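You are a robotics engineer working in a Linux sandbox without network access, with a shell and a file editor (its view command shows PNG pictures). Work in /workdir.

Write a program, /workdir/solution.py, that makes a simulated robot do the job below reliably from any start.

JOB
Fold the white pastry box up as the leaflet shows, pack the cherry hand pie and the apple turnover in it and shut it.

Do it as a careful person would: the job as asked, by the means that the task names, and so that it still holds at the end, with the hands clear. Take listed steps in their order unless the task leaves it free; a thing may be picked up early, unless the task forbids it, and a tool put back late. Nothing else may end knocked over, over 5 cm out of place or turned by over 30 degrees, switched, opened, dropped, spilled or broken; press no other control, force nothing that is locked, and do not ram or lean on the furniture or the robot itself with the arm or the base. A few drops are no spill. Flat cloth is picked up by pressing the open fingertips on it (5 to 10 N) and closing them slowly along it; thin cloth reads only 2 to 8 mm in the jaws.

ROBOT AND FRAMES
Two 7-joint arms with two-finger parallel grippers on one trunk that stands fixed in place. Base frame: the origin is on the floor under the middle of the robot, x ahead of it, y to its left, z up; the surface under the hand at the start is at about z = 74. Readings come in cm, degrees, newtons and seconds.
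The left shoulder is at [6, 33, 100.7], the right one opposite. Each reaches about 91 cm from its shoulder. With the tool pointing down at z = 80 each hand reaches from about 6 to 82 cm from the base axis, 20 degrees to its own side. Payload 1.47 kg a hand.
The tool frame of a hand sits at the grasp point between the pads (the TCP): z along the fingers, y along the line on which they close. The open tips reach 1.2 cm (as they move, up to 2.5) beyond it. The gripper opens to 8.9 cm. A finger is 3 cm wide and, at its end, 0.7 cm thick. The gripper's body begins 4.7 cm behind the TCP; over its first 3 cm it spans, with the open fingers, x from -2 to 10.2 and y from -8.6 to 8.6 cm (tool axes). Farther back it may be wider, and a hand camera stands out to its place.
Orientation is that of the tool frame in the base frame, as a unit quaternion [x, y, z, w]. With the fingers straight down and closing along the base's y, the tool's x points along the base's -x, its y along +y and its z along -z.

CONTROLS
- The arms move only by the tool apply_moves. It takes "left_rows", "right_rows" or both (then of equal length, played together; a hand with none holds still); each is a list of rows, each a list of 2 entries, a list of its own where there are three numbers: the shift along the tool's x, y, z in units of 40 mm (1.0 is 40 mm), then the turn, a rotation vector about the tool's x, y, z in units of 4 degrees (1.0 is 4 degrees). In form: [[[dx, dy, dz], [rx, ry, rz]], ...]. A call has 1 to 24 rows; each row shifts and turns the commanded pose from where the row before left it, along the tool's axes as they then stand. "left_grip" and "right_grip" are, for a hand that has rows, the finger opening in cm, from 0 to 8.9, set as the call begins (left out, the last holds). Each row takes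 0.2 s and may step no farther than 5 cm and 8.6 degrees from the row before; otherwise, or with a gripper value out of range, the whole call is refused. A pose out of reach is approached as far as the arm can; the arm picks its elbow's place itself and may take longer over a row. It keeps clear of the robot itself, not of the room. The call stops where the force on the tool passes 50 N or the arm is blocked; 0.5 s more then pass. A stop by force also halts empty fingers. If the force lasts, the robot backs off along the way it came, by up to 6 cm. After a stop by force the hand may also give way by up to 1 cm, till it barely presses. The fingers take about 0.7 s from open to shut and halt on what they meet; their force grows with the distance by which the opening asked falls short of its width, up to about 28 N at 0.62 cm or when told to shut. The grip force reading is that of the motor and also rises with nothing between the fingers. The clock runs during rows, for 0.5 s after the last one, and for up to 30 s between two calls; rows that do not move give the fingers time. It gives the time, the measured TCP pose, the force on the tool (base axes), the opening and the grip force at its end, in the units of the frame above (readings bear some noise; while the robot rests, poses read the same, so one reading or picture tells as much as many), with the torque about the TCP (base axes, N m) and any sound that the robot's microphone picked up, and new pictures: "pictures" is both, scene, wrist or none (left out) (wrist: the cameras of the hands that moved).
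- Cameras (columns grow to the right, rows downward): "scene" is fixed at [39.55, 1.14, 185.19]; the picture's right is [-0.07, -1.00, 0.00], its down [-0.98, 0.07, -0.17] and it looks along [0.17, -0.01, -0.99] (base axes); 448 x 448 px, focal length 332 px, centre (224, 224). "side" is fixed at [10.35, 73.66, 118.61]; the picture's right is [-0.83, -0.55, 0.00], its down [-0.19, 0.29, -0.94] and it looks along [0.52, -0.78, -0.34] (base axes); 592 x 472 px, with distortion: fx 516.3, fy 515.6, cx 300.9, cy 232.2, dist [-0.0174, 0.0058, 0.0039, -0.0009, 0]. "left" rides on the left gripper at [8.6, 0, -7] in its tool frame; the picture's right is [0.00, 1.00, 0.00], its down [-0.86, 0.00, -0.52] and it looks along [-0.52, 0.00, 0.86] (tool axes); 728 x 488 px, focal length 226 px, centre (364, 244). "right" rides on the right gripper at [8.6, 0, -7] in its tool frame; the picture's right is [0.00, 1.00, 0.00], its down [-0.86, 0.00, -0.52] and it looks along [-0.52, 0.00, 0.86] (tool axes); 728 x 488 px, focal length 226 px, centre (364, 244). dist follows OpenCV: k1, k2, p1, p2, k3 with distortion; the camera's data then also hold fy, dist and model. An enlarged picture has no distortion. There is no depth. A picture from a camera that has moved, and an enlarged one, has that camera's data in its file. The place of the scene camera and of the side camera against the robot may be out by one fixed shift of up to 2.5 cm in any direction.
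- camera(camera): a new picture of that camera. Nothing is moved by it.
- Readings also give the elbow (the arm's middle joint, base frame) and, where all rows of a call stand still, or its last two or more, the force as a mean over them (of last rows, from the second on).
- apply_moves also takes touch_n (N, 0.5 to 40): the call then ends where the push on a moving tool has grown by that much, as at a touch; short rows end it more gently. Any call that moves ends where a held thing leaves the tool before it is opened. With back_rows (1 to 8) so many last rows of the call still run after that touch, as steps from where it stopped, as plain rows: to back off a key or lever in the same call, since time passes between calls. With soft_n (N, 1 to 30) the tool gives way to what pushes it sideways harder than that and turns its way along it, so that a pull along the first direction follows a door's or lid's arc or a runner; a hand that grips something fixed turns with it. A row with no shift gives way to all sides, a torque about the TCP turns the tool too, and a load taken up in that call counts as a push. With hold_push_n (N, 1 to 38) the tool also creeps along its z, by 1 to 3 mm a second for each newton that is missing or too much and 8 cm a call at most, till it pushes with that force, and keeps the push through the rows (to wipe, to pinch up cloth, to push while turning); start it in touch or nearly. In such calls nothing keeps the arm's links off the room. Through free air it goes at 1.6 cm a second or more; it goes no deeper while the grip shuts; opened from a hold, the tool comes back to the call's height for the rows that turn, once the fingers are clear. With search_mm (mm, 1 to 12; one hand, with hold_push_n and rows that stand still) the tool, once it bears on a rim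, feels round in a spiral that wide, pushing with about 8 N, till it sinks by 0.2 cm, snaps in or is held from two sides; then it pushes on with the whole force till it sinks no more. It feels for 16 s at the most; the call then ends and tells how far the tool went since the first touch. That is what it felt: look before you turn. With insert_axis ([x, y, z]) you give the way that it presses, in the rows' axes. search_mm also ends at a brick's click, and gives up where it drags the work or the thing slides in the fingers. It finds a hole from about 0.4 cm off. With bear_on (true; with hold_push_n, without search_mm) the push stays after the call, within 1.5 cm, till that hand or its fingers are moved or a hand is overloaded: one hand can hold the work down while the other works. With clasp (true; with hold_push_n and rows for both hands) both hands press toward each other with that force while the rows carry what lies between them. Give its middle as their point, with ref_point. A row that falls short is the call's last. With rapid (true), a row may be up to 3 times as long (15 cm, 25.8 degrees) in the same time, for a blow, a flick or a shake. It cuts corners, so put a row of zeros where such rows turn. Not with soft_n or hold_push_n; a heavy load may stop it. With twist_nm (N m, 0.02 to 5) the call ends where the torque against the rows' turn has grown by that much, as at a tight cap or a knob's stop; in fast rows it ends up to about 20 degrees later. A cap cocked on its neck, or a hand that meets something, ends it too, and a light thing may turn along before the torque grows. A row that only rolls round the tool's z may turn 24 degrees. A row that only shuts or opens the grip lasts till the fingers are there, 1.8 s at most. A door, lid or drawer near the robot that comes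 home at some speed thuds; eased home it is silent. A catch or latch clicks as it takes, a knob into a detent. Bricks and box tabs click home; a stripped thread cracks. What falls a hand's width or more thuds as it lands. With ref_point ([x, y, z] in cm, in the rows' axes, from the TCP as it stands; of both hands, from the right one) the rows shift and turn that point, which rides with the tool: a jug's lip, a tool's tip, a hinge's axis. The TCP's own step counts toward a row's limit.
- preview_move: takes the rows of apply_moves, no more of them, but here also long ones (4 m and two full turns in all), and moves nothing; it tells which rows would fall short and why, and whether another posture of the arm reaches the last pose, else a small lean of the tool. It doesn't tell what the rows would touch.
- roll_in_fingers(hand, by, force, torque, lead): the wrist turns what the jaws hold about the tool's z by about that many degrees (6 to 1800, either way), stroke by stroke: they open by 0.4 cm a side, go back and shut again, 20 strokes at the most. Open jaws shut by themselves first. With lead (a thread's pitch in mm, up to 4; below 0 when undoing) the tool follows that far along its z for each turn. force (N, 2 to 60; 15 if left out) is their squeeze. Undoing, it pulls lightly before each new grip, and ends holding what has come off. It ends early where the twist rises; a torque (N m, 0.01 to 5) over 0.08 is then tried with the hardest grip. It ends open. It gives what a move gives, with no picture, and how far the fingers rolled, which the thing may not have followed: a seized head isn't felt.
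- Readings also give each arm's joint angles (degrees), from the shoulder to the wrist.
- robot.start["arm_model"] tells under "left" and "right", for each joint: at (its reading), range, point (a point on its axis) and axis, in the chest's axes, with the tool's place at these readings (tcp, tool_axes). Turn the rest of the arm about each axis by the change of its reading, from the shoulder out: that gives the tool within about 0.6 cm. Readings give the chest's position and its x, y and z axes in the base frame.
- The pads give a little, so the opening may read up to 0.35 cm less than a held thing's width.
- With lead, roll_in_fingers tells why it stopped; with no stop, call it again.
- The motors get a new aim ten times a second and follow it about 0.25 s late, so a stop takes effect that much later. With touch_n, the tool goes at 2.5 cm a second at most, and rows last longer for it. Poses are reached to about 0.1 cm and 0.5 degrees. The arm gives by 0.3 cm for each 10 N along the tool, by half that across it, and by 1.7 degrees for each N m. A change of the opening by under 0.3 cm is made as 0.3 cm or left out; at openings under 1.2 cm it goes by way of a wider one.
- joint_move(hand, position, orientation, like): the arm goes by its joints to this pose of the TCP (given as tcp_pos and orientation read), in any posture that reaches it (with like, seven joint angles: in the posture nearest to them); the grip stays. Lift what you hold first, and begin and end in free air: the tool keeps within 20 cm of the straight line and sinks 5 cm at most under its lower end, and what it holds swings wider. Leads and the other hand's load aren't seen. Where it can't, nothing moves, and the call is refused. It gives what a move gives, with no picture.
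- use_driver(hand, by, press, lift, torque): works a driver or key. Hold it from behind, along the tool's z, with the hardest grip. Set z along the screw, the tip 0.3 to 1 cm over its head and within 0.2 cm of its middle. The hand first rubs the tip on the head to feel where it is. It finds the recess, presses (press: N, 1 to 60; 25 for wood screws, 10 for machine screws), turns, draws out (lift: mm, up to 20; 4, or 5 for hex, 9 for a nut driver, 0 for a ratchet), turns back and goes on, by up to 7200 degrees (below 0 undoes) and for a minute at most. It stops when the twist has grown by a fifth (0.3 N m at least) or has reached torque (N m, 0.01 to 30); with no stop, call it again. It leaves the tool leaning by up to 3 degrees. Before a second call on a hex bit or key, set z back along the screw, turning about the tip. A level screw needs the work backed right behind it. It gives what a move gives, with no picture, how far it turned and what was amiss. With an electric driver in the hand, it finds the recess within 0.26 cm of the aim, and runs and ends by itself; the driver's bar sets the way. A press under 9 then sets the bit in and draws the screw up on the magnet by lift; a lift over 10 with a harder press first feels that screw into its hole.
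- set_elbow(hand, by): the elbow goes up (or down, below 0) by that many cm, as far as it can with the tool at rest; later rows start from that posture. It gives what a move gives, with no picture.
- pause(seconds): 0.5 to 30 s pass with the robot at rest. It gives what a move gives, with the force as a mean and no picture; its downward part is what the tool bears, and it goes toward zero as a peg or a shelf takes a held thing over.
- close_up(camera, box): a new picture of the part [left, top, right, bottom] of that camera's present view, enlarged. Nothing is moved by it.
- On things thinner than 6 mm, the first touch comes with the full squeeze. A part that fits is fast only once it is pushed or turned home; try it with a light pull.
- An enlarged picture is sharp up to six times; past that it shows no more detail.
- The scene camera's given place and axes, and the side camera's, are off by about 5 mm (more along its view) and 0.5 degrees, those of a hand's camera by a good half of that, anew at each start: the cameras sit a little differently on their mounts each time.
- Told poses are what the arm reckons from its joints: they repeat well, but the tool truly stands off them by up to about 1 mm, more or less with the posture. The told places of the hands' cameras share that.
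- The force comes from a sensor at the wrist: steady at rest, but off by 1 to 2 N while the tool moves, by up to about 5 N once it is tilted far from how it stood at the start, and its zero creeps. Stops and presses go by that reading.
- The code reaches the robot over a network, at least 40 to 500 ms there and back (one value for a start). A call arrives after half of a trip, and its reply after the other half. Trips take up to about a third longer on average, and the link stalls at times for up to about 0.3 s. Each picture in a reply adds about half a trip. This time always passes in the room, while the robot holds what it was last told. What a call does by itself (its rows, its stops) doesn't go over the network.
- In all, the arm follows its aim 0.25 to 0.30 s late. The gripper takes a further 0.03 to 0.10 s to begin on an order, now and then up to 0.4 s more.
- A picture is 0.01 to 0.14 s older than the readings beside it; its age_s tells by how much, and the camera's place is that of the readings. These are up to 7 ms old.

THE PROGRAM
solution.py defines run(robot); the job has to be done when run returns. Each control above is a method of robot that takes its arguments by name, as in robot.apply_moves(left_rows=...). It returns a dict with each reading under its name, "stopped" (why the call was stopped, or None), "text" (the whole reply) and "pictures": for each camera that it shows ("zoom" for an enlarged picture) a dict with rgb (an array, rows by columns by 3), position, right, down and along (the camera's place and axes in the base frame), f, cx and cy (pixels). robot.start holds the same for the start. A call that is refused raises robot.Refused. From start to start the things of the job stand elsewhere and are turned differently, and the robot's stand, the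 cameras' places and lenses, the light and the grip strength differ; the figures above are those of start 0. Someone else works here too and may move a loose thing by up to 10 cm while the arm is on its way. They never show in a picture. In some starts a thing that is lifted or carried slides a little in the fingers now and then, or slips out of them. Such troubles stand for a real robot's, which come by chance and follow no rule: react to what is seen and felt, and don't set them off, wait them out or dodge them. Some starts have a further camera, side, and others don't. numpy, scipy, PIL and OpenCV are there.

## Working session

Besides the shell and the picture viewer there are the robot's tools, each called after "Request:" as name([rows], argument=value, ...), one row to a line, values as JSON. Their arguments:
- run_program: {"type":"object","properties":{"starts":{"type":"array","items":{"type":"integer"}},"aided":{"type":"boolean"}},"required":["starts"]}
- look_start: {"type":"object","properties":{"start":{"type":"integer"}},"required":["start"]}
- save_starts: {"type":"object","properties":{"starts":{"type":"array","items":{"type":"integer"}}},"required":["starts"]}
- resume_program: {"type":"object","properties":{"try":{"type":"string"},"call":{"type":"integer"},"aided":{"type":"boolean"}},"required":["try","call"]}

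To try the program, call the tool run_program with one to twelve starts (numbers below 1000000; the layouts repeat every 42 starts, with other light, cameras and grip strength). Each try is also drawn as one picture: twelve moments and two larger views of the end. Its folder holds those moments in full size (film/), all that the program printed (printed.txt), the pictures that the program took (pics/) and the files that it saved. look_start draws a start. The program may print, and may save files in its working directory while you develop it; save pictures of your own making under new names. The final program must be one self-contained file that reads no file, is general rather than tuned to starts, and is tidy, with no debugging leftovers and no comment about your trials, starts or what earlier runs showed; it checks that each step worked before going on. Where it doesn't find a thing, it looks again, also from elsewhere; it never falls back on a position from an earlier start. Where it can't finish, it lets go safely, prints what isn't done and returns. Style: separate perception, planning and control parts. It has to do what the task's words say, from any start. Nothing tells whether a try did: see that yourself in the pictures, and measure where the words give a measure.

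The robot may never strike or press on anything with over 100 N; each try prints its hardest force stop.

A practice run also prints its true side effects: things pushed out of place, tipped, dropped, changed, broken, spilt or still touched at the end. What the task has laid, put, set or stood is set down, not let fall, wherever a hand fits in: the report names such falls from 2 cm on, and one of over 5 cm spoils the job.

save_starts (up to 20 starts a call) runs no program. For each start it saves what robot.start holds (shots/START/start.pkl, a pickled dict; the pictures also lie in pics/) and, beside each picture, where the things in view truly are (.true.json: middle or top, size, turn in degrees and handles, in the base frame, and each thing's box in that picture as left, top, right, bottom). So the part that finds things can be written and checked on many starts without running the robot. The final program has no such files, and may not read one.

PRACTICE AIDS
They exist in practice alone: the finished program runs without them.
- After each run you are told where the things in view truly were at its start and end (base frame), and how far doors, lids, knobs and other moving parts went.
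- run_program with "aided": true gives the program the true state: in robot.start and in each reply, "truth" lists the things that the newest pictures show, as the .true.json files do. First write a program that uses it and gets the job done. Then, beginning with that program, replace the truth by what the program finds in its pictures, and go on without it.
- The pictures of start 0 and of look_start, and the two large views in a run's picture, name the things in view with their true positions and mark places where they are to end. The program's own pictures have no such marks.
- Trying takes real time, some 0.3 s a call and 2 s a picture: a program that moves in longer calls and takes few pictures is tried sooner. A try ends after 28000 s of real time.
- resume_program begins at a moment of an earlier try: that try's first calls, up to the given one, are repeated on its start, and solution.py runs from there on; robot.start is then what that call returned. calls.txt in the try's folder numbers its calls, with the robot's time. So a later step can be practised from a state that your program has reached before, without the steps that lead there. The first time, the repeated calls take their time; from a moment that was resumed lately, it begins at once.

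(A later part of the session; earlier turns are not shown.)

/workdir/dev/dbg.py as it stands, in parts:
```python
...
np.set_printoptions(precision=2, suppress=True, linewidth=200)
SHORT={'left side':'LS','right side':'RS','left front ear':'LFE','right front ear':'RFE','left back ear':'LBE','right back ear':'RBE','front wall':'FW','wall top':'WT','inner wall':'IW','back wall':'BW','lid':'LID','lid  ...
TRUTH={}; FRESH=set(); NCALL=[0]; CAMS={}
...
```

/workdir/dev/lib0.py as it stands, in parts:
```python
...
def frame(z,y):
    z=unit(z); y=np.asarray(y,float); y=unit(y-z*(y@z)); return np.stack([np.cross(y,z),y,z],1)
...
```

```bash
cd /workdir && for r in 012 028 030 033; do echo "## $r"; cut -c1-165 runs/${r}_start4/printed.txt | sed 's/| box //; s/74\.[0-9]\]/]/' | head -30; done
```

```text
## 012
[5] hold [49.8, -6.7, ] 0 0 RS=19 BW=2 LID=-2 | tip [47.91 -2.7  74.57] F [-5.1  5.4 18.2] q [ 19  28  18 122  21  21 106]
[10] far [49.9, -6.8, ] 0 0 RS=153 RFE=-36 RBE=-36 BW=2 LID=-2 | tip [ 56.96 -10.68  76.1 ] F [ 1.8 -3.   9.8]
[12] rel [49.9, -6.9, ] 0 0 RS=86 RFE=-24 RBE=-24 BW=2 LID=-2 | tip [ 61.62 -10.73  77.13] F [ 0.1 -0.4  0. ]
[18] hold [50.0, -6.7, ] 0 0 RS=86 RFE=-24 RBE=-24 BW=2 LID=-2 | tip [ 51.08 -10.58  74.63] F [-7.2 -6.2 21.2] q [ 22  22  -1 126  40  30  77]
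[19] L at [50.0, -6.7, ] 0 0 RS=86 RFE=-24 RBE=-24 BW=2 LID=-2 | tip [33.03 -2.77 72.05] F [-0.5  0.1 -0.2] q [ 25  22  30 137 -69  28 116]
[22] near [50.2, -6.6, ] -1 0 LS=134 RS=86 RFE=-24 LBE=-2 RBE=-24 LID=-2 | tip [42.33 -2.68 76.38] F [-1.  0.  2.]
[24] rel [50.2, -6.6, ] -1 0 LS=72 RS=86 RFE=-24 RBE=-24 LID=-2 | tip [37.31 -2.66 76.77] F [-0.2 -0.4  0. ]
[27] near [50.2, -6.5, ] -1 0 LS=134 RS=86 RFE=-24 LBE=-2 RBE=-24 LID=-2 | tip [42.31 -2.74 76.34] F [-0.7  0.   1.2]
[29] rel [50.3, -6.5, ] -1 0 LS=79 RS=86 RFE=-24 RBE=-24 LID=-2 | tip [37.21 -2.69 76.8 ] F [-0.2 -0.4 -0.2]
[31] near [50.3, -6.5, ] -1 0 LS=154 RS=86 LFE=-39 RFE=-24 LBE=-39 RBE=-24 LID=-2 | tip [43.18 -2.68 75.36] F [-5.5  3.1 10.7]
[33] rel [50.3, -6.5, ] -1 0 LS=87 RS=86 LFE=-25 RFE=-24 LBE=-25 RBE=-24 LID=-2 | tip [38.44 -2.67 76.91] F [-0.2 -0.2 -0.5]
[36] at [50.3, -6.5, ] -1 0 LS=87 RS=86 LFE=-25 RFE=-24 LBE=-25 RBE=-24 LID=-2 | tip [37.13  2.86 76.88] F [-0.2 -0.6  0.3] q [  9  12  34 138 -17  31  57]
[38] ear -1 1 [50.3, -6.5, ] -1 0 LS=82 RS=86 LFE=-25 RFE=-24 LBE=142 RBE=-24 | tip [44.71  0.07 77.25] F [-0.1 -0.2  0.3]
[41] rel [50.3, -6.5, ] -1 0 LS=82 RS=86 LFE=-25 RFE=-24 LBE=77 RBE=-24 | tip [44.07  5.16 83.24] F [-0.2 -0.4  0.2]
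[43] at [50.3, -6.5, ] -1 0 LS=82 RS=86 LFE=-25 RFE=-24 LBE=77 RBE=-24 | tip [63.78  2.59 76.74] F [-0.7 -0.4 -0.1] q [ 11  54  26  70 -21  65  37]
[45] ear 1 1 [50.3, -6.5, ] -1 0 LS=82 RS=82 LFE=-25 RFE=-24 LBE=77 RBE=146 | tip [56.28 -0.16 77.28] F [-0.8 -0.4  0.2]
[48] rel [50.3, -6.5, ] -1 0 LS=82 RS=82 LFE=-25 RFE=-24 LBE=77 RBE=80 | tip [57.07  5.   83.2 ] F [-0.2 -0.4 -0.2]
[55] at [50.5, -6.9, ] -1 0 LS=82 RS=82 LFE=-25 RFE=-24 LBE=77 RBE=80 | tip [ 36.78 -15.67  76.56] F [ 0.2 -0.5 -0.1] q [ 24  -4   6 159 -11  19  41]
[57] ear -1 -1 [50.6, -6.9, ] -1 0 LS=80 RS=82 LFE=147 RFE=-24 LBE=77 RBE=80 | tip [ 44.35 -13.26  77.52] F [ 0.5 -0.9  0.2]
[60] rel [50.6, -7.0, ] -1 0 LS=78 RS=82 LFE=80 RFE=-24 LBE=77 RBE=80 | tip [ 43.47 -18.22  83.4 ] F [ 0.1 -0.1  0.2]
[62] at [50.6, -7.0, ] -1 0 LS=78 RS=82 LFE=80 RFE=-24 LBE=77 RBE=80 | tip [ 64.1  -16.4   76.52] F [ 0.  -0.2 -0.3] q [17 44 -2 82  4 62 14]
[64] ear 1 -1 [50.6, -7.0, ] -1 0 LS=78 RS=78 LFE=80 RFE=145 LBE=77 RBE=80 | tip [ 56.59 -13.6   77.52] F [-0.4 -0.2  0.4]
[67] rel [50.6, -7.1, ] -1 0 LS=78 RS=77 LFE=80 RFE=79 LBE=77 RBE=80 | tip [ 57.16 -18.65  83.47] F [-0.2 -0.1 -0.5]
[69] end [50.5, -7.0, ] -1 0 LS=78 RS=77 LFE=80 RFE=79 LBE=77 RBE=80
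## 028
[4] flap [41.4, -19.9, ] -1 1 LBE=77 RBE=79 WT=92 BW=1 LID=0 FL=112 LW=93 RW=99 | tip [41.01 12.04 76.92] F [0.6 0.8 0.3]
[8] rel [41.2, -19.9, ] 0 0 LBE=77 RBE=79 WT=92 BW=1 LID=-1 FL=60 LW=93 RW=99 | tip [41.   16.21 84.16] F [ 0.5 -0.8 -0.2]
[25] rel [46.9, -9.9, ] 0 0 LBE=94 RBE=79 WT=91 BW=1 LID=-1 LW=93 RW=99 | tip [41.13  0.92 83.02] F [ 0.1 -0.6 -0.2]
[31] rel [47.0, -9.9, ] 0 0 LBE=94 RBE=94 WT=91 BW=1 LID=-1 LW=93 RW=99 | tip [52.73  0.97 83.07] F [ 0.2 -0.4  0.1]
[40] rel [47.1, -9.8, ] 0 0 LBE=94 RBE=94 WT=91 BW=18 LID=-2 FL=60 LW=90 | tip [38.37  9.54 93.88] F [ 0.3 -0.7  0.3]
[47] L at [47.1, -9.7, ] 0 0 LS=90 RS=90 LFE=90 LBE=94 RBE=94 FW=90 WT=91 IW=88 LID=-2 FL=60 LW=90 RW=99 | tip [46.97 26.32 77.79] F [ 0.7 -0.7 -1.7] q [ 1
[51] 90 [47.0, -10.0, ] 0 0 LBE=94 WT=91 BW=85 LID=8 FL=60 LW=90 RW=99 | tip [47.   -0.38 93.08] F [ 0.7 -0.5 -1.6]
[54] lid [47.0, -10.0, ] 0 0 RBE=94 WT=91 BW=90 LID=65 FL=60 LW=90 RW=99 | tip [ 46.99 -10.43  83.96] F [-0.1 -0.3 -0.4]
## 030
[3] F at [47.0, -10.1, ] 0 0 WT=91 BW=90 LID=64 FL=60 LW=90 RW=99 | tip [ 47.2  -19.51  86.77] F [ 0.1  0.3 -0.1]
[5] F on [47.0, -9.6, ] 0 0 WT=91 BW=90 LID=66 FL=60 LW=90 RW=99 | tip [ 46.87 -19.49  84.67] F [ 0.1 -0.6  0. ]
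[7] L off [47.1, -9.5, ] 0 0 WT=91 BW=90 LID=66 FL=60 LW=90 RW=99 | tip [ 46.89 -19.51  84.67] F [-0.1 -0.4  0. ]
[11] L stop [47.1, -10.1, ] 0 0 WT=91 BW=90 LID=64 FL=79 LW=90 RW=99 | tip [46.93  0.26 77.64] F [ 0.4  0.8 -0.7]
[13] tuck 66 90 [47.1, -10.2, ] 0 0 WT=91 BW=89 LID=65 FL=92 LW=90 RW=99 | tip [ 46.97 -19.02  84.34] F [-0.4 -1.8  0.6]
[15] tuck 68 104 [47.1, -10.2, ] 0 0 WT=91 BW=89 LID=68 FL=102 LW=90 RW=99 | tip [ 47.   -18.86  83.66] F [-0.1 -1.8  0.5]
[17] tuck 76 104 [47.1, -10.2, ] 0 0 WT=91 BW=88 LID=76 FL=104 LW=90 RW=99 | tip [ 47.05 -19.25  81.32] F [-0.2 -1.8  0.4]
[19] tuck 81 100 [47.1, -10.3, ] 0 0 WT=91 BW=88 LID=81 FL=99 LW=90 RW=99 | tip [ 46.97 -19.59  79.81] F [-0.3 -1.8  0.1]
[21] tuck 81 88 [47.1, -10.4, ] 0 0 WT=91 BW=87 LID=82 FL=93 LW=90 RW=99 | tip [ 47.02 -19.92  79.87] F [-0.3 -0.2  0. ]
[23] F off [47.1, -10.4, ] 0 0 WT=91 BW=87 LID=82 FL=93 LW=90 RW=99 | tip [ 47.   -21.94  80.11] F [-0.2  0.  -0.2]
[25] wait [47.1, -10.4, ] 0 0 WT=91 BW=87 LID=82 FL=93 LW=90 RW=99 | tip [ 46.99 -21.91  80.11] F [-0.2 -0.1 -0.3]
[27] L away [47.1, -10.4, ] 0 0 WT=91 BW=87 LID=82 FL=93 LW=90 RW=99 | tip [ 46.99 -21.92  80.11] F [-0.3 -0.1 -0.2]
[31] press [47.1, -10.4, ] 0 0 WT=91 BW=88 LID=94 FL=86 LW=90 RW=98 | tip [ 46.97 -16.04  79.2 ] F [-0.1  0.   0.3]
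[33] rel [47.1, -10.4, ] 0 0 WT=91 BW=88 LID=94 FL=86 LW=90 RW=98 | tip [ 46.96 -16.13  89.21] F [-0.3 -0.2 -0.4]
[35] later [47.1, -10.4, ] 0 0 WT=91 BW=88 LID=94 FL=86 LW=90 RW=98 | tip [ 46.96 -16.13  89.18] F [-0.4 -0.2 -0.1]
## 033
[3] L at [46.9, -9.9, ] 0 0 LS=90 RS=90 LFE=90 LBE=93 RBE=94 FW=90 WT=95 IW=85 BW=2 LID=-2 | tip [33.5  22.59 71.52] F [ 0.8 -0.7 -1.2] q [ 12   5 -10 165 
[8] 30 [46.9, -9.9, ] 0 0 WT=95 BW=22 LID=11 FL=0 LW=2 | tip [34.5  16.98 81.81] F [ 0.3 -0.3 -1.8]
[11] 90 [46.9, -9.9, ] 0 0 WT=95 BW=85 LID=10 FL=0 LW=2 | tip [34.68 -0.51 91.88] F [ 0.8 -0.3 -1. ] q [ 23 -24  26 154  67  24 102]
[14] rel [46.9, -9.9, ] 0 0 WT=95 BW=25 LID=-1 FL=0 LW=1 | tip [31.56 21.08 83.48] F [ 0.6 -0.8 -1.3]
[16] free [46.7, -9.8, ] 0 0 WT=94 BW=25 LID=-2 FL=0 LW=1 | tip [ 46.78 -12.15  86.43] F [-0.2  0.1  0.6]
[19] F on lid [46.7, -9.8, 75.1] 0 6 WT=94 BW=21 LID=-2 FL=0 LW=1 RW=1 | tip [48.64  9.42 76.68] F [ 0.  -0.2 -0.2]
   !! 20 left hand out of reach, approached as far as the arm can: row 4 (row 4: the arm would meet the robot's body; short by 0.4 cm and 7.0 degrees)
   !! 21 left hand out of reach, approached as far as the arm can: row 7 (row 7: the arm would meet the robot's body; short by 0.4 cm and 4.0 degrees)
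   !! 22 left hand out of reach, approached as far as the arm can: row 6 (row 6: the arm would meet the robot's body; short by 0.8 cm and 7.0 degrees)
[23] L under [46.7, -9.8, 75.1] 0 6 WT=94 BW=21 LID=-2 FL=0 LW=1 RW=1 | tip [31.45 17.84 77.78] F [ 0.1 -0.7  0.4] q [ 15 -24  33 178  35   8  39]
[26] pressed [46.8, -9.1, 77.1] 0 19 WT=94 BW=19 LID=0 FL=0 LW=1 RW=1 | tip [48.88 10.28 74.2 ] F [-3.5 -6.2 12.7]
[29] swept [46.9, -9.1, 77.1] 0 19 WT=94 BW=19 LID=0 FL=0 LW=1 RW=1 | tip [39.47 16.64 74.62] F [-0.1 -0.5  0.4]
[34] rel [46.9, -9.6, ] 0 0 WT=94 BW=17 LID=-2 FL=0 LW=1 RW=1 | tip [48.48  6.88 80.58] F [ 0.  -0.3 -0.4]
[37] F on lid [46.9, -9.6, ] 0 2 WT=94 BW=17 LID=-2 FL=0 LW=1 RW=1 | tip [44.9   9.69 76.84] F [ 0.  -0.3  0. ]
   !! 38 left hand out of reach, approached as far as the arm can: row 9 (row 9: the arm is stretched; short by 1.2 cm and 1.0 degrees)
   !! 39 left hand out of reach, approached as far as the arm can: row 14 (row 14: the arm is stretched; short by 0.7 cm and 0.0 degrees)
[41] L under [46.9, -9.6, ] 0 0 WT=94 BW=16 LID=-2 FL=0 LW=1 RW=1 | tip [60.84 16.96 74.8 ] F [ 0.2 -1.   0.7] q [ 20  58 -11  61  14  87   8]
[44] pressed [47.1, -9.2, 76.3] 1 14 WT=94 BW=14 LID=0 FL=0 LW=1 RW=21 | tip [44.93 10.25 74.24] F [-3.3 -4.5  8.9]
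[47] swept [47.2, -9.1, 76.3] 1 14 WT=94 BW=14 LID=0 FL=0 LW=1 RW=167 | tip [54.14 16.76 74.72] F [ 0.3 -2.1  2.9]
[52] rel [47.2, -9.5, ] 1 0 WT=94 BW=13 LID=-2 FL=0 LW=1 RW=95 | tip [44.72  6.98 80.68] F [-0.1  0.  -0.5]
[55] F on lid [47.2, -9.5, ] 1 0 WT=94 BW=13 LID=-2 FL=0 LW=1 RW=95 | tip [46.82  9.81 76.78] F [-0.1 -0.3  0.1]
[59] L under [47.2, -9.5, ] 1 0 WT=94 BW=13 LID=-2 FL=0 LW=1 RW=95 | tip [46.54 27.34 74.82] F [ 0.7 -0.8 -0.8] q [ 18  14 -20 138  50  41  47]
[62] pressed [47.4, -9.0, 75.9] 2 12 WT=94 BW=12 LID=0 FL=30 LW=1 RW=95 | tip [47.05 10.34 74.25] F [-1.6 -4.   7.1]
[64] swept [47.4, -9.0, 75.9] 2 12 WT=94 BW=12 LID=0 FL=116 LW=1 RW=95 | tip [46.7  22.35 76.39] F [-0.2  0.6 -0.2]
[69] rel [47.4, -9.2, ] 2 0 WT=94 BW=10 LID=-2 FL=64 LW=1 RW=95 | tip [46.71  7.25 80.62] F [-0.2 -0.1 -0.2]
```

```bash
cd /workdir && mkdir -p old && cp -r src old/src_v0 && cp dev/dbg.py old/dbg_v0.py && cat > src/a_head.py <<'EOF'
"""Fold the pastry box as the leaflet shows, pack both pastries and shut it.

The file has five parts: geometry, control of the arms, perception, planning
of the finger paths, and the job itself.  Lengths are in cm, angles in degrees.
"""
from collections import namedtuple

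import cv2
import numpy as np
from scipy import ndimage
from scipy.spatial.transform import Rotation


class Trouble(Exception):
    """A step cannot be done or did not work."""


# ======================================================================
# Geometry
# ======================================================================

UP = np.array([0.0, 0.0, 1.0])
AHEAD = np.array([1.0, 0.0, 0.0])
TABLE_HEIGHT = 74.0

# The shut fingers form a blade; its end lies this far beyond the TCP.
TIP = 2.45
BLADE_HALF_WIDTH = 1.5
FINGER_THICKNESS = 0.65

# The blank, in its own frame: u across it, v from the front wall to the lid.
CARD = 0.16
HALF_U, HALF_V = 9.1, 8.97
SIDE_HEIGHT, WALL_HEIGHT = 5.45, 5.4
EAR_V, EAR_LENGTH = 8.71, 5.85
RIM, INNER_HEIGHT = 0.48, 5.3
LID_LENGTH, LID_HALF_U = 17.2, 8.75
WING_HEIGHT, FLAP_HEIGHT = 4.7, 4.6
LID_V = HALF_V + WALL_HEIGHT
FLAP_V = LID_V + LID_LENGTH

NEAR, FAR = -1, 1
FRONT, BACK = -1, 1
SIDE = {NEAR: "near side", FAR: "far side"}
WING = {NEAR: "near wing", FAR: "far wing"}
EAR = {(NEAR, FRONT): "near front ear", (FAR, FRONT): "far front ear",
       (NEAR, BACK): "near back ear", (FAR, BACK): "far back ear"}
CREASES = [*SIDE.values(), *EAR.values(), "front wall", "rim", "inner wall",
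           "back wall", "lid", "flap", *WING.values()]

PIE, TURNOVER = "cherry hand pie", "apple turnover"
Pastry = namedtuple("Pastry", "centre direction")


def unit(vector):
    vector = np.asarray(vector, float)
    return vector / np.linalg.norm(vector)


def level(vector):
    return np.array([vector[0], vector[1], 0.0])


def sind(angle):
    return np.sin(np.radians(angle))


def cosd(angle):
    return np.cos(np.radians(angle))


def wrap(angle):
    return (angle + 180.0) % 360.0 - 180.0


def bearing(vector):
    return np.degrees(np.arctan2(vector[1], vector[0]))


def compass(angle):
    return np.array([cosd(angle), sind(angle), 0.0])


def turn(axis, angle):
    return Rotation.from_rotvec(unit(axis) * np.radians(angle)).as_matrix()


def rotvec(first, second):
    """The turn from one orientation to another, in the axes of the first."""
    return np.degrees(Rotation.from_matrix(first.T @ second).as_rotvec())


def aim(fingers, camera):
    """Tool axes with the fingers along one direction and the camera on the side of another."""
    z = unit(fingers)
    x = unit(np.asarray(camera, float) - z * np.dot(camera, z))
    return np.stack([x, np.cross(z, x), z], axis=1)


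def leaning(away, tilt):
    """The way the fingers point when the hand leans off to one side."""
    return -UP * cosd(tilt) - unit(away) * sind(tilt)


def pose_at(point, axes, spot=(0.0, 0.0, TIP)):
    """The tool pose that puts a spot of the tool (tool axes) on a point."""
    return np.asarray(point, float) - axes @ np.asarray(spot, float), axes


def shifted(pose, shift):
    return pose[0] + np.asarray(shift, float), pose[1]


def swung(pose, point, axis, angle):
    """A pose after a turn about a line."""
    rotation = turn(axis, angle)
    return point + rotation @ (pose[0] - point), rotation @ pose[1]


class Box:
    """Where the box lies and how far each crease is folded.

    Its u axis points away from the robot, v to the lid and w up from the table.
    """

    def __init__(self, origin, heading, angles=None):
        self.origin = np.array(origin, float)
        self.heading = wrap(heading)
        self.angles = dict(angles or dict.fromkeys(CREASES, 0.0))
        self.sense = 1 if self.heading > 0 else -1
        self.v = compass(heading)
        self.u = self.sense * np.cross(self.v, UP)
        self.axes = np.stack([self.u, self.v, UP], axis=1)

    def at(self, u, v, w=0.0):
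        return self.origin + self.along(u, v, w)

    def along(self, u, v, w=0.0):
        return self.axes @ np.array([u, v, w], float)

    def rising(self, angle):
        """The direction of a panel that has turned up from v by an angle."""
        return self.along(0.0, cosd(angle), sind(angle))

    def local(self, points):
        return (np.asarray(points, float) - self.origin) @ self.axes

    def towards(self, goal, share=1.0):
        """This box, moved a share of the way to where another lies."""
        return Box(self.origin + share * (goal.origin - self.origin),
                   self.heading + share * wrap(goal.heading - self.heading), self.angles)

    def offset(self, other):
        """How far and by what angle another box lies from this one."""
        return np.linalg.norm(level(other.origin - self.origin)), abs(wrap(other.heading - self.heading))


EOF
cat > src/b_control.py <<'EOF'
# ======================================================================
# Control
# ======================================================================

STILL = [[0.0, 0.0, 0.0], [0.0, 0.0, 0.0]]
MAX_ROWS = 24
FAST, STEADY, SLOW = 4.5, 1.3, 0.6


class Arm:
    """One arm: its readings, and moves given as tool poses in the base frame."""

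    def __init__(self, body, name, side):
        self.body, self.name, self.side = body, name, side
        self.shoulder = np.array([6.0, 33.0 * side, 100.7])

    def reading(self, key):
        return self.body.readings[f"{self.name}_{key}"]

    @property
    def pose(self):
        return (np.array(self.reading("tcp_pos"), float),
                Rotation.from_quat(self.reading("orientation")).as_matrix())

    @property
    def tip(self):
        position, axes = self.pose
        return position + TIP * axes[:, 2]

    @property
    def force(self):
        return np.array(self.reading("ft_force"), float)

    @property
    def gap(self):
        return self.reading("finger_gap")

    @property
    def squeeze(self):
        return self.reading("grasp_force")

    def reach(self, point):
        """The level distance of a point from the shoulder."""
        return np.linalg.norm(level(point - self.shoulder))

    def twist(self, position, axes):
        """How far the camera is turned from the way in which the arm reaches out."""
        upright = Rotation.align_vectors([-UP], [axes[:, 2]])[0].as_matrix()
        return wrap(bearing(upright @ axes[:, 0]) - bearing(position - 20.0 * axes[:, 2] - self.shoulder))

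    def glide(self, start, goal):
        """A straight way between two poses on which the wrist turns clear of its stop."""
        wrist = self.side * self.reading("joint angles")[6]
        twists = [wrist + wrap(self.twist(*start) - wrist), self.twist(*goal)]
        count = 1 + int(max(np.linalg.norm(goal[0] - start[0]) / 13.0, abs(twists[1] - twists[0]) / 24.0))
        path = []
        for share in np.arange(1, count) / count:
            position = (1 - share) * start[0] + share * goal[0]
            axes = aim((1 - share) * start[1][:, 2] + share * goal[1][:, 2], AHEAD)
            miss = (1 - share) * twists[0] + share * twists[1] - self.twist(position, axes)
            path.append((position, axes @ turn(UP, -miss)))
        return path + [goal]

    def route(self, goal, height):
        """A way to a pose by way of a safe height."""
        rise, fall = (shifted(pose, max(0.0, height - pose[0][2]) * UP) for pose in (self.pose, goal))
        return [rise, *self.glide(rise, fall), goal]

    def move(self, path, step=FAST, grip=None, **options):
        """Follow a pose or a list of poses.  Returns whether a touch ended the move."""
        path = [path] if isinstance(path, tuple) else path
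        return self.body.move({self: path}, step, {self: grip}, **options)

    def shift(self, shift, step=FAST, **options):
        return self.move(shifted(self.pose, shift), step, **options)

    def travel(self, goal, height, grip=None):
        """Go to a pose through free air; the last bit is slow and straight down."""
        self.move(self.route(shifted(goal, 1.5 * UP), height), grip=grip)
        self.move(goal, SLOW)

    def stay(self, rows=1, grip=None, **options):
        """Stand still for some rows, to work the fingers or to press."""
        if grip is not None:
            options[f"{self.name}_grip"] = grip
        self.body.call("apply_moves", **{f"{self.name}_rows": [STILL] * rows}, **options)

    def bear(self, force):
        """Press on what lies just under the fingers, and stay pressing."""
        self.stay(4, hold_push_n=force, bear_on=True)


class Body:
    """The robot: its two arms, its cameras and its newest readings."""

    def __init__(self, robot):
        self.robot = robot
        self.readings = dict(robot.start)
        self.clicks = 0
        self.left, self.right = Arm(self, "left", 1), Arm(self, "right", -1)
        self.arms = (self.left, self.right)

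    def call(self, control, **arguments):
        try:
            reply = getattr(self.robot, control)(**arguments)
        except self.robot.Refused as refusal:
            raise Trouble(f"the robot refused a call: {refusal}") from refusal
        self.readings.update(reply)
        self.clicks += sum(line.count("click") for line in reply["text"].splitlines() if line.startswith("heard"))
        return reply

    def picture(self, camera):
        return self.call("camera", camera=camera)["pictures"][camera]

    @staticmethod
    def rows_along(paths, step):
        """Rows for each arm that lead through its poses, all arms in step."""
        count = max(len(path) for path in paths.values())
        rows = {arm: [] for arm in paths}
        now = {arm: arm.pose for arm in paths}
        for index in range(count):
            goals = {arm: path[min(index, len(path) - 1)] for arm, path in paths.items()}
            legs = {arm: (goals[arm][0] - now[arm][0], rotvec(now[arm][1], goals[arm][1])) for arm in paths}
            parts = int(np.ceil(max(max(np.linalg.norm(shift) / step, np.linalg.norm(spin) / 8.4)
                                    for shift, spin in legs.values()) - 0.01))
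            for arm, (shift, spin) in legs.items():
                for part in range(parts):
                    axes = now[arm][1] @ Rotation.from_rotvec(np.radians(spin) * part / parts).as_matrix()
                    rows[arm].append([(axes.T @ shift / parts / 4.0).tolist(), (spin / parts / 4.0).tolist()])
            if parts:
                now = goals
        return rows

    def move(self, paths, step=FAST, grips=None, settle=0, **options):
        """Move one arm or both.  Returns whether a touch ended the move."""
        rows = {arm: steps + [STILL] * settle or [STILL] for arm, steps in self.rows_along(paths, step).items()}
        for first in range(0, len(next(iter(rows.values()))), MAX_ROWS):
            arguments = {f"{arm.name}_rows": steps[first:first + MAX_ROWS] for arm, steps in rows.items()}
            arguments.update({f"{arm.name}_grip": gap for arm, gap in (grips or {}).items() if gap is not None})
            stopped = self.call("apply_moves", **arguments, **options)["stopped"]
            if stopped and "as much as was asked" in stopped:
                return True
            if stopped:
                raise Trouble(f"a move was stopped: {stopped}")
        for arm, path in paths.items():
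            if "hold_push_n" not in options and np.linalg.norm(arm.pose[0] - path[-1][0]) > 2.0:
                raise Trouble(f"the {arm.name} hand did not get where it was sent")
        return False


EOF
cat > src/d_plan.py <<'EOF'
# ======================================================================
# Planning
# ======================================================================

Stations = namedtuple("Stations", "tray lid packing")

UPRIGHT_REACH = 68.5
SLOT_U, SLOT_V = 3.6, -0.8


def plan_stations(edge, table, sense):
    """Where the box lies while the tray is folded, while the lid is, and while it is packed.

    At the first two the near panels hang over the table's edge, so that a finger gets under them.
    """
    def station(x, y):
        return Box((x, sense * y, table), 90.0 * sense)

    return Stations(tray=station(edge + 10.8, -8.0),
                    lid=station(min(edge + 10.0, 47.0), np.interp(edge, [27.0, 32.0, 37.0], [-32.0, -29.0, -16.0])),
                    packing=station(min(edge + 12.5, max(edge + 10.5, 52.5)), 3.0))


def blank_areas(box):
    """Rectangles (box, u range, v range) that cover the flat blank."""
    return [(box, (-14.6, 14.6), (-14.6, 14.6)), (box, (-13.5, 13.5), (14.6, 31.5)), (box, (-8.7, 8.7), (-20.2, 36.2))]


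def work_areas(blank, stations):
    """Rectangles on the table over which the card or the fingers pass."""
    areas = [area for share in np.linspace(0.2, 1.0, 5) for area in blank_areas(blank.towards(stations.tray, share))]
    areas += [(stations.tray, (-15.0, 19.0), (-14.0, 14.0)), (stations.tray, (-3.0, 3.0), (-26.0, 0.0))]
    return areas + lid_areas(stations.tray, stations)


def lid_areas(box, stations):
    """Rectangles over which the card or the fingers pass once the tray is folded."""
    areas = [(box.towards(stations.lid, share), (-14.0, 14.0), (-11.0, 36.2)) for share in (0.5, 1.0)]
    areas += [(stations.lid, (0.0, 16.0), (22.0, 37.0)), (stations.lid, (-3.0, 3.0), (-26.0, 42.0))]
    return areas + [(stations.lid.towards(stations.packing, share), (-10.0, 10.0), (-11.0, 15.0))
                    for share in (0.0, 0.5, 1.0)]


def clearance(pastry, areas):
    """How far a pastry stays from the nearest of some rectangles."""
    spine = pastry.centre + np.outer([-2.5, 0.0, 2.5], pastry.direction)
    gaps = []
    for box, across, along in areas:
        u, v, _ = box.local(spine).T
        gaps.append(np.hypot(u - np.clip(u, *across), v - np.clip(v, *along)).min())
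    return min(gaps) - 3.0


def parking_spot(arm, pastry, areas, edge):
    """The nearest spot in reach that is clear of the work and of the things at the back of the table."""
    spots = [Pastry(np.array([edge + depth, arm.side * y, pastry.centre[2]]), np.array([0.0, 1.0, 0.0]))
             for depth in np.arange(8.0, 33.1, 1.0) for y in np.arange(20.0, 50.1, 2.0)]
    spots = [spot for spot in spots if arm.reach(spot.centre) < UPRIGHT_REACH - 0.5]
    return max(spots, key=lambda spot: (min(clearance(spot, areas), 2.5), -np.linalg.norm(spot.centre - pastry.centre)))


def drag_spots(blank, goal, front, rear, edge):
    """For each hand a spot on the blank that it can press on all the way to the goal."""
    def usable(arm, spot):
        return all(point[0] > edge + 3.0 and arm.reach(point) < UPRIGHT_REACH
                   for point in (blank.at(*spot), goal.at(*spot)))

    choices = {front: [(u, v) for v in (-17.0, -12.0, -7.0) for u in (0.0, -6.0, 6.0)],
               rear: [(u, v) for v in (27.0, 22.0, 17.0) for u in (0.0, 6.0, -6.0)]}
    spots = {arm: next((spot for spot in options if usable(arm, spot)), None) for arm, options in choices.items()}
    if None in spots.values():
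        raise Trouble("the blank lies out of reach")
    return spots


def sweep(first, last, step):
    return np.linspace(first, last, int(np.ceil(abs(last - first) / step)) + 1)


def survey_pose(arm, y=27.0):
    """A pose from which a hand's camera sees its half of the table."""
    return np.array([45.0, arm.side * y, 112.0]), aim(leaning(-AHEAD, 24.0), AHEAD)


def look_pose(box, v, height):
    """A pose from which a hand's camera sees the whole width of the box."""
    return box.at(-1.6, v, height), aim(-UP, box.u)


def peer_pose(arm, point, distance=16.0):
    """A pose with the fingers pointing at a spot on the table."""
    outward = unit(level(point - arm.shoulder))
    fingers = leaning(-outward, np.interp(arm.reach(point), [62.0, 88.0], [0.0, 35.0]))
    return point - distance * fingers, aim(fingers, outward)


def fold_pose(hinge, inward, length, angle, tilt, camera, depth=1.5, floor=None):
    """The tool pose that holds a panel at an angle with the blade's narrow side.

    The panel turns about a level crease through `hinge`, towards `inward`.  Its
    edge rests on the blade `depth` above the end till the panel lies along the
    blade; from there on the blade's corner bears on its face.  `camera` is +1
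    if the camera leads and -1 if it trails.  The blade stays above `floor`.
    """
    panel = -inward * cosd(angle) + UP * sind(angle)
    outside = -inward * sind(angle) - UP * cosd(angle)
    fingers = leaning(-inward, tilt)
    corner = hinge + length * panel + CARD / 2 * outside
    if angle >= 90 - tilt:
        corner = corner - depth * panel
    elif floor is None:
        corner = corner + depth * fingers
    else:
        corner = corner + min(depth, (corner[2] - floor - 2 * BLADE_HALF_WIDTH * sind(tilt)) / cosd(tilt)) * fingers
    return pose_at(corner, aim(fingers, camera * inward), (camera * BLADE_HALF_WIDTH, 0.0, TIP))


def blank_lift_pose(box, angle):
    """The blade under the near edge of the blank, which turns about the far side's crease."""
    pose = fold_pose(box.at(HALF_U, 4.0, CARD / 2), box.u, 2 * HALF_U + SIDE_HEIGHT, angle, 20.0, 1, 1.8)
    return shifted(pose, 0.15 * box.u)


def side_pose(box, side, angle):
    """The blade against a side wall."""
    hinge = box.at(side * HALF_U, -4.0 * side, CARD / 2)
    if side == FAR:
        return fold_pose(hinge, -box.u, SIDE_HEIGHT, angle, 0.0, -1, floor=box.origin[2] + 0.2)
    return shifted(fold_pose(hinge, box.u, SIDE_HEIGHT, angle, 20.0, 1), 0.15 * (angle < 62) * box.u)


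def ear_pose(box, side, end, angle):
    """The blade against an ear, along the ear's crease."""
    outward, onward, slope = side * box.u, end * box.v, box.angles[SIDE[side]]
    crease = outward * cosd(slope) + UP * sind(slope)
    inward = -outward * sind(slope) + UP * cosd(slope)
    ear = onward * cosd(angle) + inward * sind(angle)
    outside = onward * sind(angle) - inward * cosd(angle)
    axes = aim(-crease, box.u)
    reach = BLADE_HALF_WIDTH * abs(outside @ axes[:, 0]) + 1.2 * abs(outside @ axes[:, 1])
    root = box.at(side * HALF_U, end * EAR_V, CARD / 2)
    return pose_at(root + 3.0 * crease + 3.6 * ear + (reach + CARD / 2) * outside, axes)


def side_grip(box):
    """The jaws astride the near side, and the way up that side."""
    slope = box.angles[SIDE[NEAR]]
    upward = box.along(-cosd(slope), 0.0, sind(slope))
    return (box.at(-HALF_U, 3.0) + 4.2 * upward, aim(-upward * cosd(25.0) - box.v * sind(25.0), box.v)), upward


def front_wall_pose(box, angle):
    """The blade against the end of the front wall, while the inner wall is still in line with it."""
    return fold_pose(box.at(0.0, -HALF_V, CARD / 2), box.v, 11.0, angle, 20.0, -1, 1.8, box.origin[2] + 0.2)


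def inner_wall_grip(box, front, bend, distance=5.6):
    """The jaws astride the inner wall, which is bent against the front wall."""
    point = box.at(0.0, -HALF_V, CARD / 2)
    for length, angle in ((WALL_HEIGHT, front), (RIM, front + bend / 2), (distance, front + bend)):
        point = point + length * box.rising(180.0 - angle)
    return point, aim(leaning(-box.v, 90.0 - front - bend), box.u)


def jaw_pose(box, finger, v, w, gap, tilt=0.0, u=0.0):
    """Open jaws across the front wall, with the inner (+1) or outer (-1) finger's end at a place."""
    axes = aim(leaning(-box.v, tilt), box.u)
    return pose_at(box.at(u, v, w), axes, (0.0, finger * np.sign(axes[:, 1] @ box.v) * gap / 2, TIP))


def tray_grip(box):
    """The jaws astride the locked front wall."""
    return box.at(0.0, -HALF_V + RIM / 2, 5.0), aim(-UP, box.u)


def lid_point(box, slope, u, v, above=0.0):
    """A point of the lid while it is in line with the back wall."""
    return box.at(u, HALF_V, CARD / 2) + (v - HALF_V) * box.rising(slope) + above * box.rising(slope + 90.0)


def lid_lift_pose(box, slope):
    """The blade under the front edge of the near wing, which hangs over the table's edge."""
    away, tilt = box.along(-0.34, 0.94), 38.0
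    axes = aim(leaning(away, tilt), away)
    share = np.clip((slope - (78.0 - tilt)) / 12.0, 0.0, 1.0)
    beyond = (1 - share) * axes[:, 2] + share * unit(0.3 * box.u - box.rising(slope))
    return pose_at(lid_point(box, slope, -12.4, 29.7, -CARD / 2) + 2.0 * beyond, axes, (-BLADE_HALF_WIDTH, 0.0, TIP))


def lid_press_pose(box, slope, u):
    """The blade on the inside of the lid."""
    axes = aim(leaning(-box.v, 20.0), box.u)
    spot = (0.0, -FINGER_THICKNESS * np.sign(axes[:, 1] @ box.v), TIP)
    return pose_at(lid_point(box, slope, u, 19.0, 0.1), axes, spot)


def wing_pose(box, side, angle):
    """The blade against a wing of the lid, which lies flat on the table."""
    tilt = np.interp(angle, [60.0, 130.0], [25.0 if side == FAR else 20.0, 0.0])
    floor = box.origin[2] + 0.15 if side == FAR else None
    hinge = box.at(side * LID_HALF_U, 27.0, CARD / 2)
    return fold_pose(hinge, -side * box.u, WING_HEIGHT, angle, tilt, -side, 1.6, floor)


def flap_pose(box, angle):
    """The blade against the flap of the lid, which lies flat on the table."""
    return fold_pose(box.at(0.0, FLAP_V, CARD / 2), -box.v, FLAP_HEIGHT, angle, 25.0, 1, 1.6, box.origin[2] + 0.15)


def lid_end_pose(box, slope):
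    """The blade under the end of the lid."""
    hinge = box.at(0.0, HALF_V, CARD / 2)
    return fold_pose(hinge, -box.v, FLAP_V - HALF_V, slope, 45.0, 1, 1.0, box.origin[2] + 0.3)


def lid_face_pose(box, back, lid, distance, tilt):
    """The blade's corner on the outside of the lid."""
    slope = back + lid
    point = (box.at(0.0, HALF_V, CARD / 2) + WALL_HEIGHT * box.rising(back) + distance * box.rising(slope)
             + CARD / 2 * box.rising(slope - 90.0))
    return pose_at(point, aim(leaning(box.v, tilt), -box.v), (BLADE_HALF_WIDTH, 0.0, TIP))


def tuck_pose(box, lid, flap):
    """The blade's corner on the outside of the flap, with the back wall upright."""
    point = (box.at(0.0, HALF_V, CARD / 2 + WALL_HEIGHT) + LID_LENGTH * box.rising(90.0 + lid)
             + 1.8 * box.rising(90.0 + lid + flap) + CARD / 2 * box.rising(lid + flap))
    return pose_at(point, aim(leaning(-box.v, 20.0), -box.v), (-BLADE_HALF_WIDTH, 0.0, TIP))


def backstop_pose(box, end):
    """The blade's corner against the outside of the front or back wall."""
    height, tilt = (3.0, 40.0) if end == FRONT else (4.3, 25.0)
    camera = -box.v
    return pose_at(box.at(0.0, end * (HALF_V + 0.17), height), aim(leaning(end * box.v, tilt), camera),
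                   (end * BLADE_HALF_WIDTH, 0.0, TIP))


def pastry_grip(arm, pastry, twist=0.0):
    """The jaws astride a pastry, with the wrist as near to a twist as its stop allows."""
    poses = [(pastry.centre + 2.6 * UP, aim(-UP, sign * pastry.direction)) for sign in (1, -1)]
    return min(poses, key=lambda pose: abs(arm.twist(*pose) - np.clip(twist, -55.0, 55.0)))


def rake_path(arm, pastry):
    """Two poses between which the parted fingers draw a far pastry into reach."""
    outward = unit(level(pastry.centre - arm.shoulder))
    depth = 4.8 * abs(pastry.direction @ outward) + 2.6 * np.linalg.norm(np.cross(pastry.direction, outward))
    reach = arm.reach(pastry.centre)
    tilt = np.interp(reach + depth, [76.0, 90.0], [25.0, 50.0])
    spot = (-BLADE_HALF_WIDTH, 0.0, TIP)
    start = pose_at(pastry.centre + (depth + 1.5 + 2.0 * np.tan(np.radians(tilt))) * outward + 0.4 * UP,
                    aim(leaning(-outward, tilt), outward), spot)
    return start, shifted(start, -(reach - UPRIGHT_REACH + 4.5) * outward)


def way_into(box, start, slot):
    """Points over the table from a pastry to its slot, round the upright lid, and how many of them lie low."""
    u, v, _ = box.local(start)
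    if max(abs(u), abs(v)) < HALF_U + 7.0 and v < HALF_V:
        return [start, slot], 1
    if v > 8.0:
        low = [box.at(17.2, v)] if u < 17.2 and v > 21.0 else []
        return [start, *low, box.at(17.2, 8.0), box.at(14.8, 1.8), box.at(8.8, SLOT_V), slot], 2 + len(low)
    share = (HALF_U + 7.0) / max(abs(u), abs(v))
    return [start, box.at(share * u, min(share * v, 1.8)), slot], 2


EOF
cat > src/e_job.py <<'EOF'
# ======================================================================
# The job
# ======================================================================


class Job:
    """The steps of the job.  The front hand works at the front wall, the rear hand at the lid."""

    def __init__(self, robot):
        self.body = Body(robot)
        self.eyes = Eyes(self.body)
        self.table = TABLE_HEIGHT
        self.box = self.edge = self.stations = self.front = self.rear = self.holder = None
        self.pastries = {}
        self.steps = [
            ("finding the blank and the pastries", self.survey),
            ("laying the blank at the table's edge", self.lay_blank),
            ("folding the sides up", self.fold_sides),
            ("turning the ears in", self.fold_ears),
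            ("raising the front wall", self.raise_front_wall),
            ("locking the inner wall", self.lock_inner_wall),
            ("raising the back wall", self.raise_back_wall),
            ("folding the lid's wings and flap", self.fold_lid),
            ("standing the lid up", self.stand_lid),
            (f"packing the {PIE}", lambda: self.pack(PIE)),
            (f"packing the {TURNOVER}", lambda: self.pack(TURNOVER)),
            ("shutting the box", self.shut)]

    # ----- means that many steps share -----

    def angle(self, crease):
        return self.box.angles[crease]

    def expect(self, angles):
        self.box.angles.update(angles)

    def other(self, arm):
        return self.rear if arm is self.front else self.front

    def lookout(self, arm):
        """The way to where a hand looks at the box."""
        standing = self.angle("back wall") > 30.0 and self.angle("lid") < 80.0
        height = 33.0 if standing else 25.0
        v = -14.0 if arm is self.front else 20.0
        return arm.route(look_pose(self.box, v, height), self.table + height - 8.0)

    def look(self, *arms):
        """Measure the box from above with some hands, by default with those that do not hold it."""
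        arms = arms or [arm for arm in self.body.arms if arm is not self.holder]
        if self.holder in arms:
            self.holder = None
        self.body.move({arm: self.lookout(arm) for arm in arms}, grips=dict.fromkeys(arms, 0.0))
        box = self.eyes.measure(self.box, arms)
        if box is None and len(arms) < 2:
            return self.look(*self.body.arms)
        if box is None:
            box = self.eyes.search(self.box)
        if box is None:
            raise Trouble("the box is not to be seen")
        self.box = box

    def hold(self, arm):
        """Pin the base to the table with one hand, and measure the box with the other."""
        if self.holder is not arm:
            end = FRONT if arm is self.front else BACK
            self.press(arm, pose_at(self.box.at(0.0, 4.0 * end), aim(leaning(end * self.box.v, 22.0), end * self.box.v)))

    def press(self, arm, pose, force=20.0):
        """Press on the card with one hand, and measure the box with the other."""
        other = self.other(arm)
        if self.holder is other:
            other.move(self.lookout(other))
        self.holder = None
        arm.travel(shifted(pose, 1.1 * UP), self.table + 15.0, grip=0.0)
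        arm.bear(force)
        self.holder = arm
        self.look()
        if self.holder is not arm or np.linalg.norm(level(arm.tip - pose[0] - TIP * pose[1][:, 2])) > 2.5:
            raise Trouble("the box moved away under the hand")

    def back_off(self):
        """Part the fingers a little and lift both hands straight up."""
        self.holder = None
        for arm in self.body.arms:
            position, _ = arm.pose
            if position[2] < self.table + 24.0:
                arm.stay(2, grip=min(8.9, arm.gap + 1.2) if arm.squeeze > 1.0 and arm.gap > 0.1 else None)
                arm.shift(min(14.0, self.table + 26.0 - position[2]) * UP, 2.0)

    def repeat(self, action, done, failure, tries=3):
        """Do something till the box shows that it has worked."""
        for attempt in range(tries):
            if done():
                return
            try:
                action(attempt)
            except Trouble as trouble:
                print(f"Trying again, as {trouble}.")
                self.back_off()
                self.look(*self.body.arms)
        if not done():
            raise Trouble(failure)

    def lies_at(self, station, distance=0.6, angle=2.5):
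        offset = self.box.offset(station)
        return offset[0] < distance and offset[1] < angle

    # ----- getting ready -----

    def survey(self):
        """Find the blank, the pastries and the table's edge."""
        for y in (27.0, 15.0, 40.0):
            self.body.move({arm: arm.route(survey_pose(arm, y), 105.0) for arm in self.body.arms},
                           grips=dict.fromkeys(self.body.arms, 0.0))
            blank, pastries = self.eyes.survey(self.table)
            self.box = self.box or blank
            self.pastries.update(pastries)
            if self.box and len(self.pastries) == 2:
                break
        else:
            raise Trouble("they are not all to be seen")
        self.front, self.rear = self.body.arms[::-self.box.sense]
        self.feel_table()
        self.stations = plan_stations(self.edge, self.table, self.box.sense)
        self.calibrate()

    def feel_table(self):
        """Touch the table's near edge and its top, away from the blank."""
        areas = blank_areas(self.box)
        y = max((-16.0, 16.0, -10.0, 10.0), key=lambda y: clearance(Pastry(np.array([30.0, y, 0.0]), AHEAD), areas))
        arm = self.body.left if y > 0 else self.body.right
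        axes = aim(-UP, AHEAD)
        arm.move(arm.route(pose_at([22.0, y, self.table + 2.0], axes), self.table + 15.0))
        if arm.shift(-3.0 * UP, SLOW, touch_n=3.0) or not arm.shift(28.0 * AHEAD, SLOW, touch_n=3.0):
            raise Trouble("the table's edge is not to be felt")
        arm.shift(-0.6 * AHEAD, SLOW)
        arm.shift(1.2 * AHEAD, 0.1, touch_n=2.0)
        self.edge = arm.tip[0] + BLADE_HALF_WIDTH
        arm.move([shifted(arm.pose, shift) for shift in (-AHEAD, 2.0 * UP - AHEAD, 2.0 * UP + 2.5 * AHEAD)], STEADY)
        if not arm.shift(-2.0 * UP, 0.1, touch_n=2.0):
            raise Trouble("the table's top is not to be felt")
        if abs(arm.tip[2] - self.table) > 0.25:
            self.table = self.box.origin[2] = arm.tip[2]

    def calibrate(self):
        """Look at the flat blank from several sides, to learn how the hands' cameras sit."""
        views = []
        for spin, height in ((70.0, 14.0), (-70.0, 14.0), (0.0, 24.0)):
            paths = {}
            for arm, v in ((self.front, -12.0), (self.rear, 26.0)):
                point = self.box.at(0.0, v, height)
                outward = unit(level(point - arm.shoulder))
                point = point - outward * max(0.0, arm.reach(point) - 64.0)
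                paths[arm] = arm.route((point, aim(-UP, turn(UP, spin) @ outward)), self.table + 14.0)
            self.body.move(paths)
            views += [self.eyes.view(arm) for arm in self.body.arms]
        self.box = self.eyes.calibrate(self.box, views) or self.box

    def clear(self, areas):
        """Move the pastries out of the way of the work."""
        for name in self.pastries:
            for _ in range(3):
                if clearance(self.pastries[name], areas) > 0.5:
                    break
                self.park(name, areas)

    def lay_blank(self):
        """Slide the blank to where its near side hangs over the table's edge."""
        def slide(_):
            self.clear(work_areas(self.box, self.stations))
            self.look(*self.body.arms)
            blank, goal = self.box, self.stations.tray
            spots = drag_spots(blank, goal, self.front, self.rear, self.edge)

            def poses(box, height):
                return {arm: pose_at(box.at(*spot, height), aim(-UP, box.u)) for arm, spot in spots.items()}

            self.body.move({arm: arm.route(pose, self.table + 10.0) for arm, pose in poses(blank, 2.0).items()})
            self.body.move({arm: [pose] for arm, pose in poses(blank, 0.6).items()}, SLOW)
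            self.body.move({arm: [arm.pose] for arm in spots}, settle=3, hold_push_n=15.0)
            way = [poses(blank.towards(goal, share), 0.0) for share in np.linspace(0.2, 1.0, 5)]
            self.body.move({arm: [(level(stop[arm][0]) + arm.pose[0][2] * UP, stop[arm][1]) for stop in way]
                            for arm in spots}, 1.0, hold_push_n=15.0)
            self.box = blank.towards(goal)
            self.look(*self.body.arms)

        self.repeat(slide, lambda: self.lies_at(self.stations.tray, 1.3, 3.0), "the blank does not slide", 4)

    # ----- the tray -----

    def fold_sides(self):
        def crease_far_side(attempt):
            """Lift the rest of the blank against the far side, which then stands off the table."""
            box = self.box
            self.press(self.front, pose_at(box.at(13.0, -4.0), aim(-UP, -box.v)), 15.0)
            box, top = self.box, 55.0 + 10.0 * attempt
            self.rear.travel(shifted(blank_lift_pose(box, 0.0), -1.7 * box.u), self.table + 10.0)
            self.rear.move([blank_lift_pose(box, angle) for angle in sweep(0.0, top, 2.0)], 1.0, settle=2)
            self.rear.move([blank_lift_pose(box, angle) for angle in sweep(top, 0.0, 3.5)], 1.5)
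            self.rear.shift(-2.0 * box.u)
            self.expect({SIDE[FAR]: 19.0})
            self.look(*self.body.arms)

        def fold(side, attempt):
            arm = self.front if side == FAR else self.rear
            self.hold(self.other(arm))
            box, start = self.box, min(self.angle(SIDE[side]), 70.0)
            arm.travel(shifted(side_pose(box, side, start), 1.5 * side * box.u), self.table + 10.0)
            arm.move([side_pose(box, side, angle) for angle in sweep(start, 162.0, 6.0)], 1.0, settle=2 + 10 * attempt)
            arm.move([side_pose(box, side, angle) for angle in sweep(162.0, 72.0, 10.0)], 1.5)
            self.expect({SIDE[side]: 86.0, EAR[side, FRONT]: -24.0, EAR[side, BACK]: -24.0})
            self.look()

        self.repeat(crease_far_side, lambda: self.angle(SIDE[FAR]) > 12.0, "the far side stays flat")
        for side in (FAR, NEAR):
            self.repeat(lambda attempt: fold(side, attempt), lambda: self.angle(SIDE[side]) > 78.0,
                        f"the {SIDE[side]} does not stay up")

    def fold_ear(self, side, end, top, rest, dwell):
        """Sweep an ear in past its place; it springs back to about `rest`."""
        arm = self.front if end == FRONT else self.rear
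        self.hold(self.other(arm))
        box, start = self.box, self.angle(EAR[side, end]) - 30.0
        arm.travel(ear_pose(box, side, end, start), self.table + 10.0)
        arm.move([ear_pose(box, side, end, angle) for angle in sweep(start, top, 10.0)], STEADY, settle=dwell)
        arm.move([ear_pose(box, side, end, angle) for angle in sweep(top, rest - 12.0, 12.0)], 1.5)
        self.expect({EAR[side, end]: rest})
        self.look()

    def fold_ears(self):
        for end in (BACK, FRONT):
            for side in (NEAR, FAR):
                self.repeat(lambda attempt: self.fold_ear(side, end, 152.0, 79.0, 2 + 10 * attempt),
                            lambda: self.angle(EAR[side, end]) > 65.0, f"the {EAR[side, end]} does not stay in")

    def raise_front_wall(self):
        def crease(attempt):
            """Tip the tray up against the front wall, which then stands off the table."""
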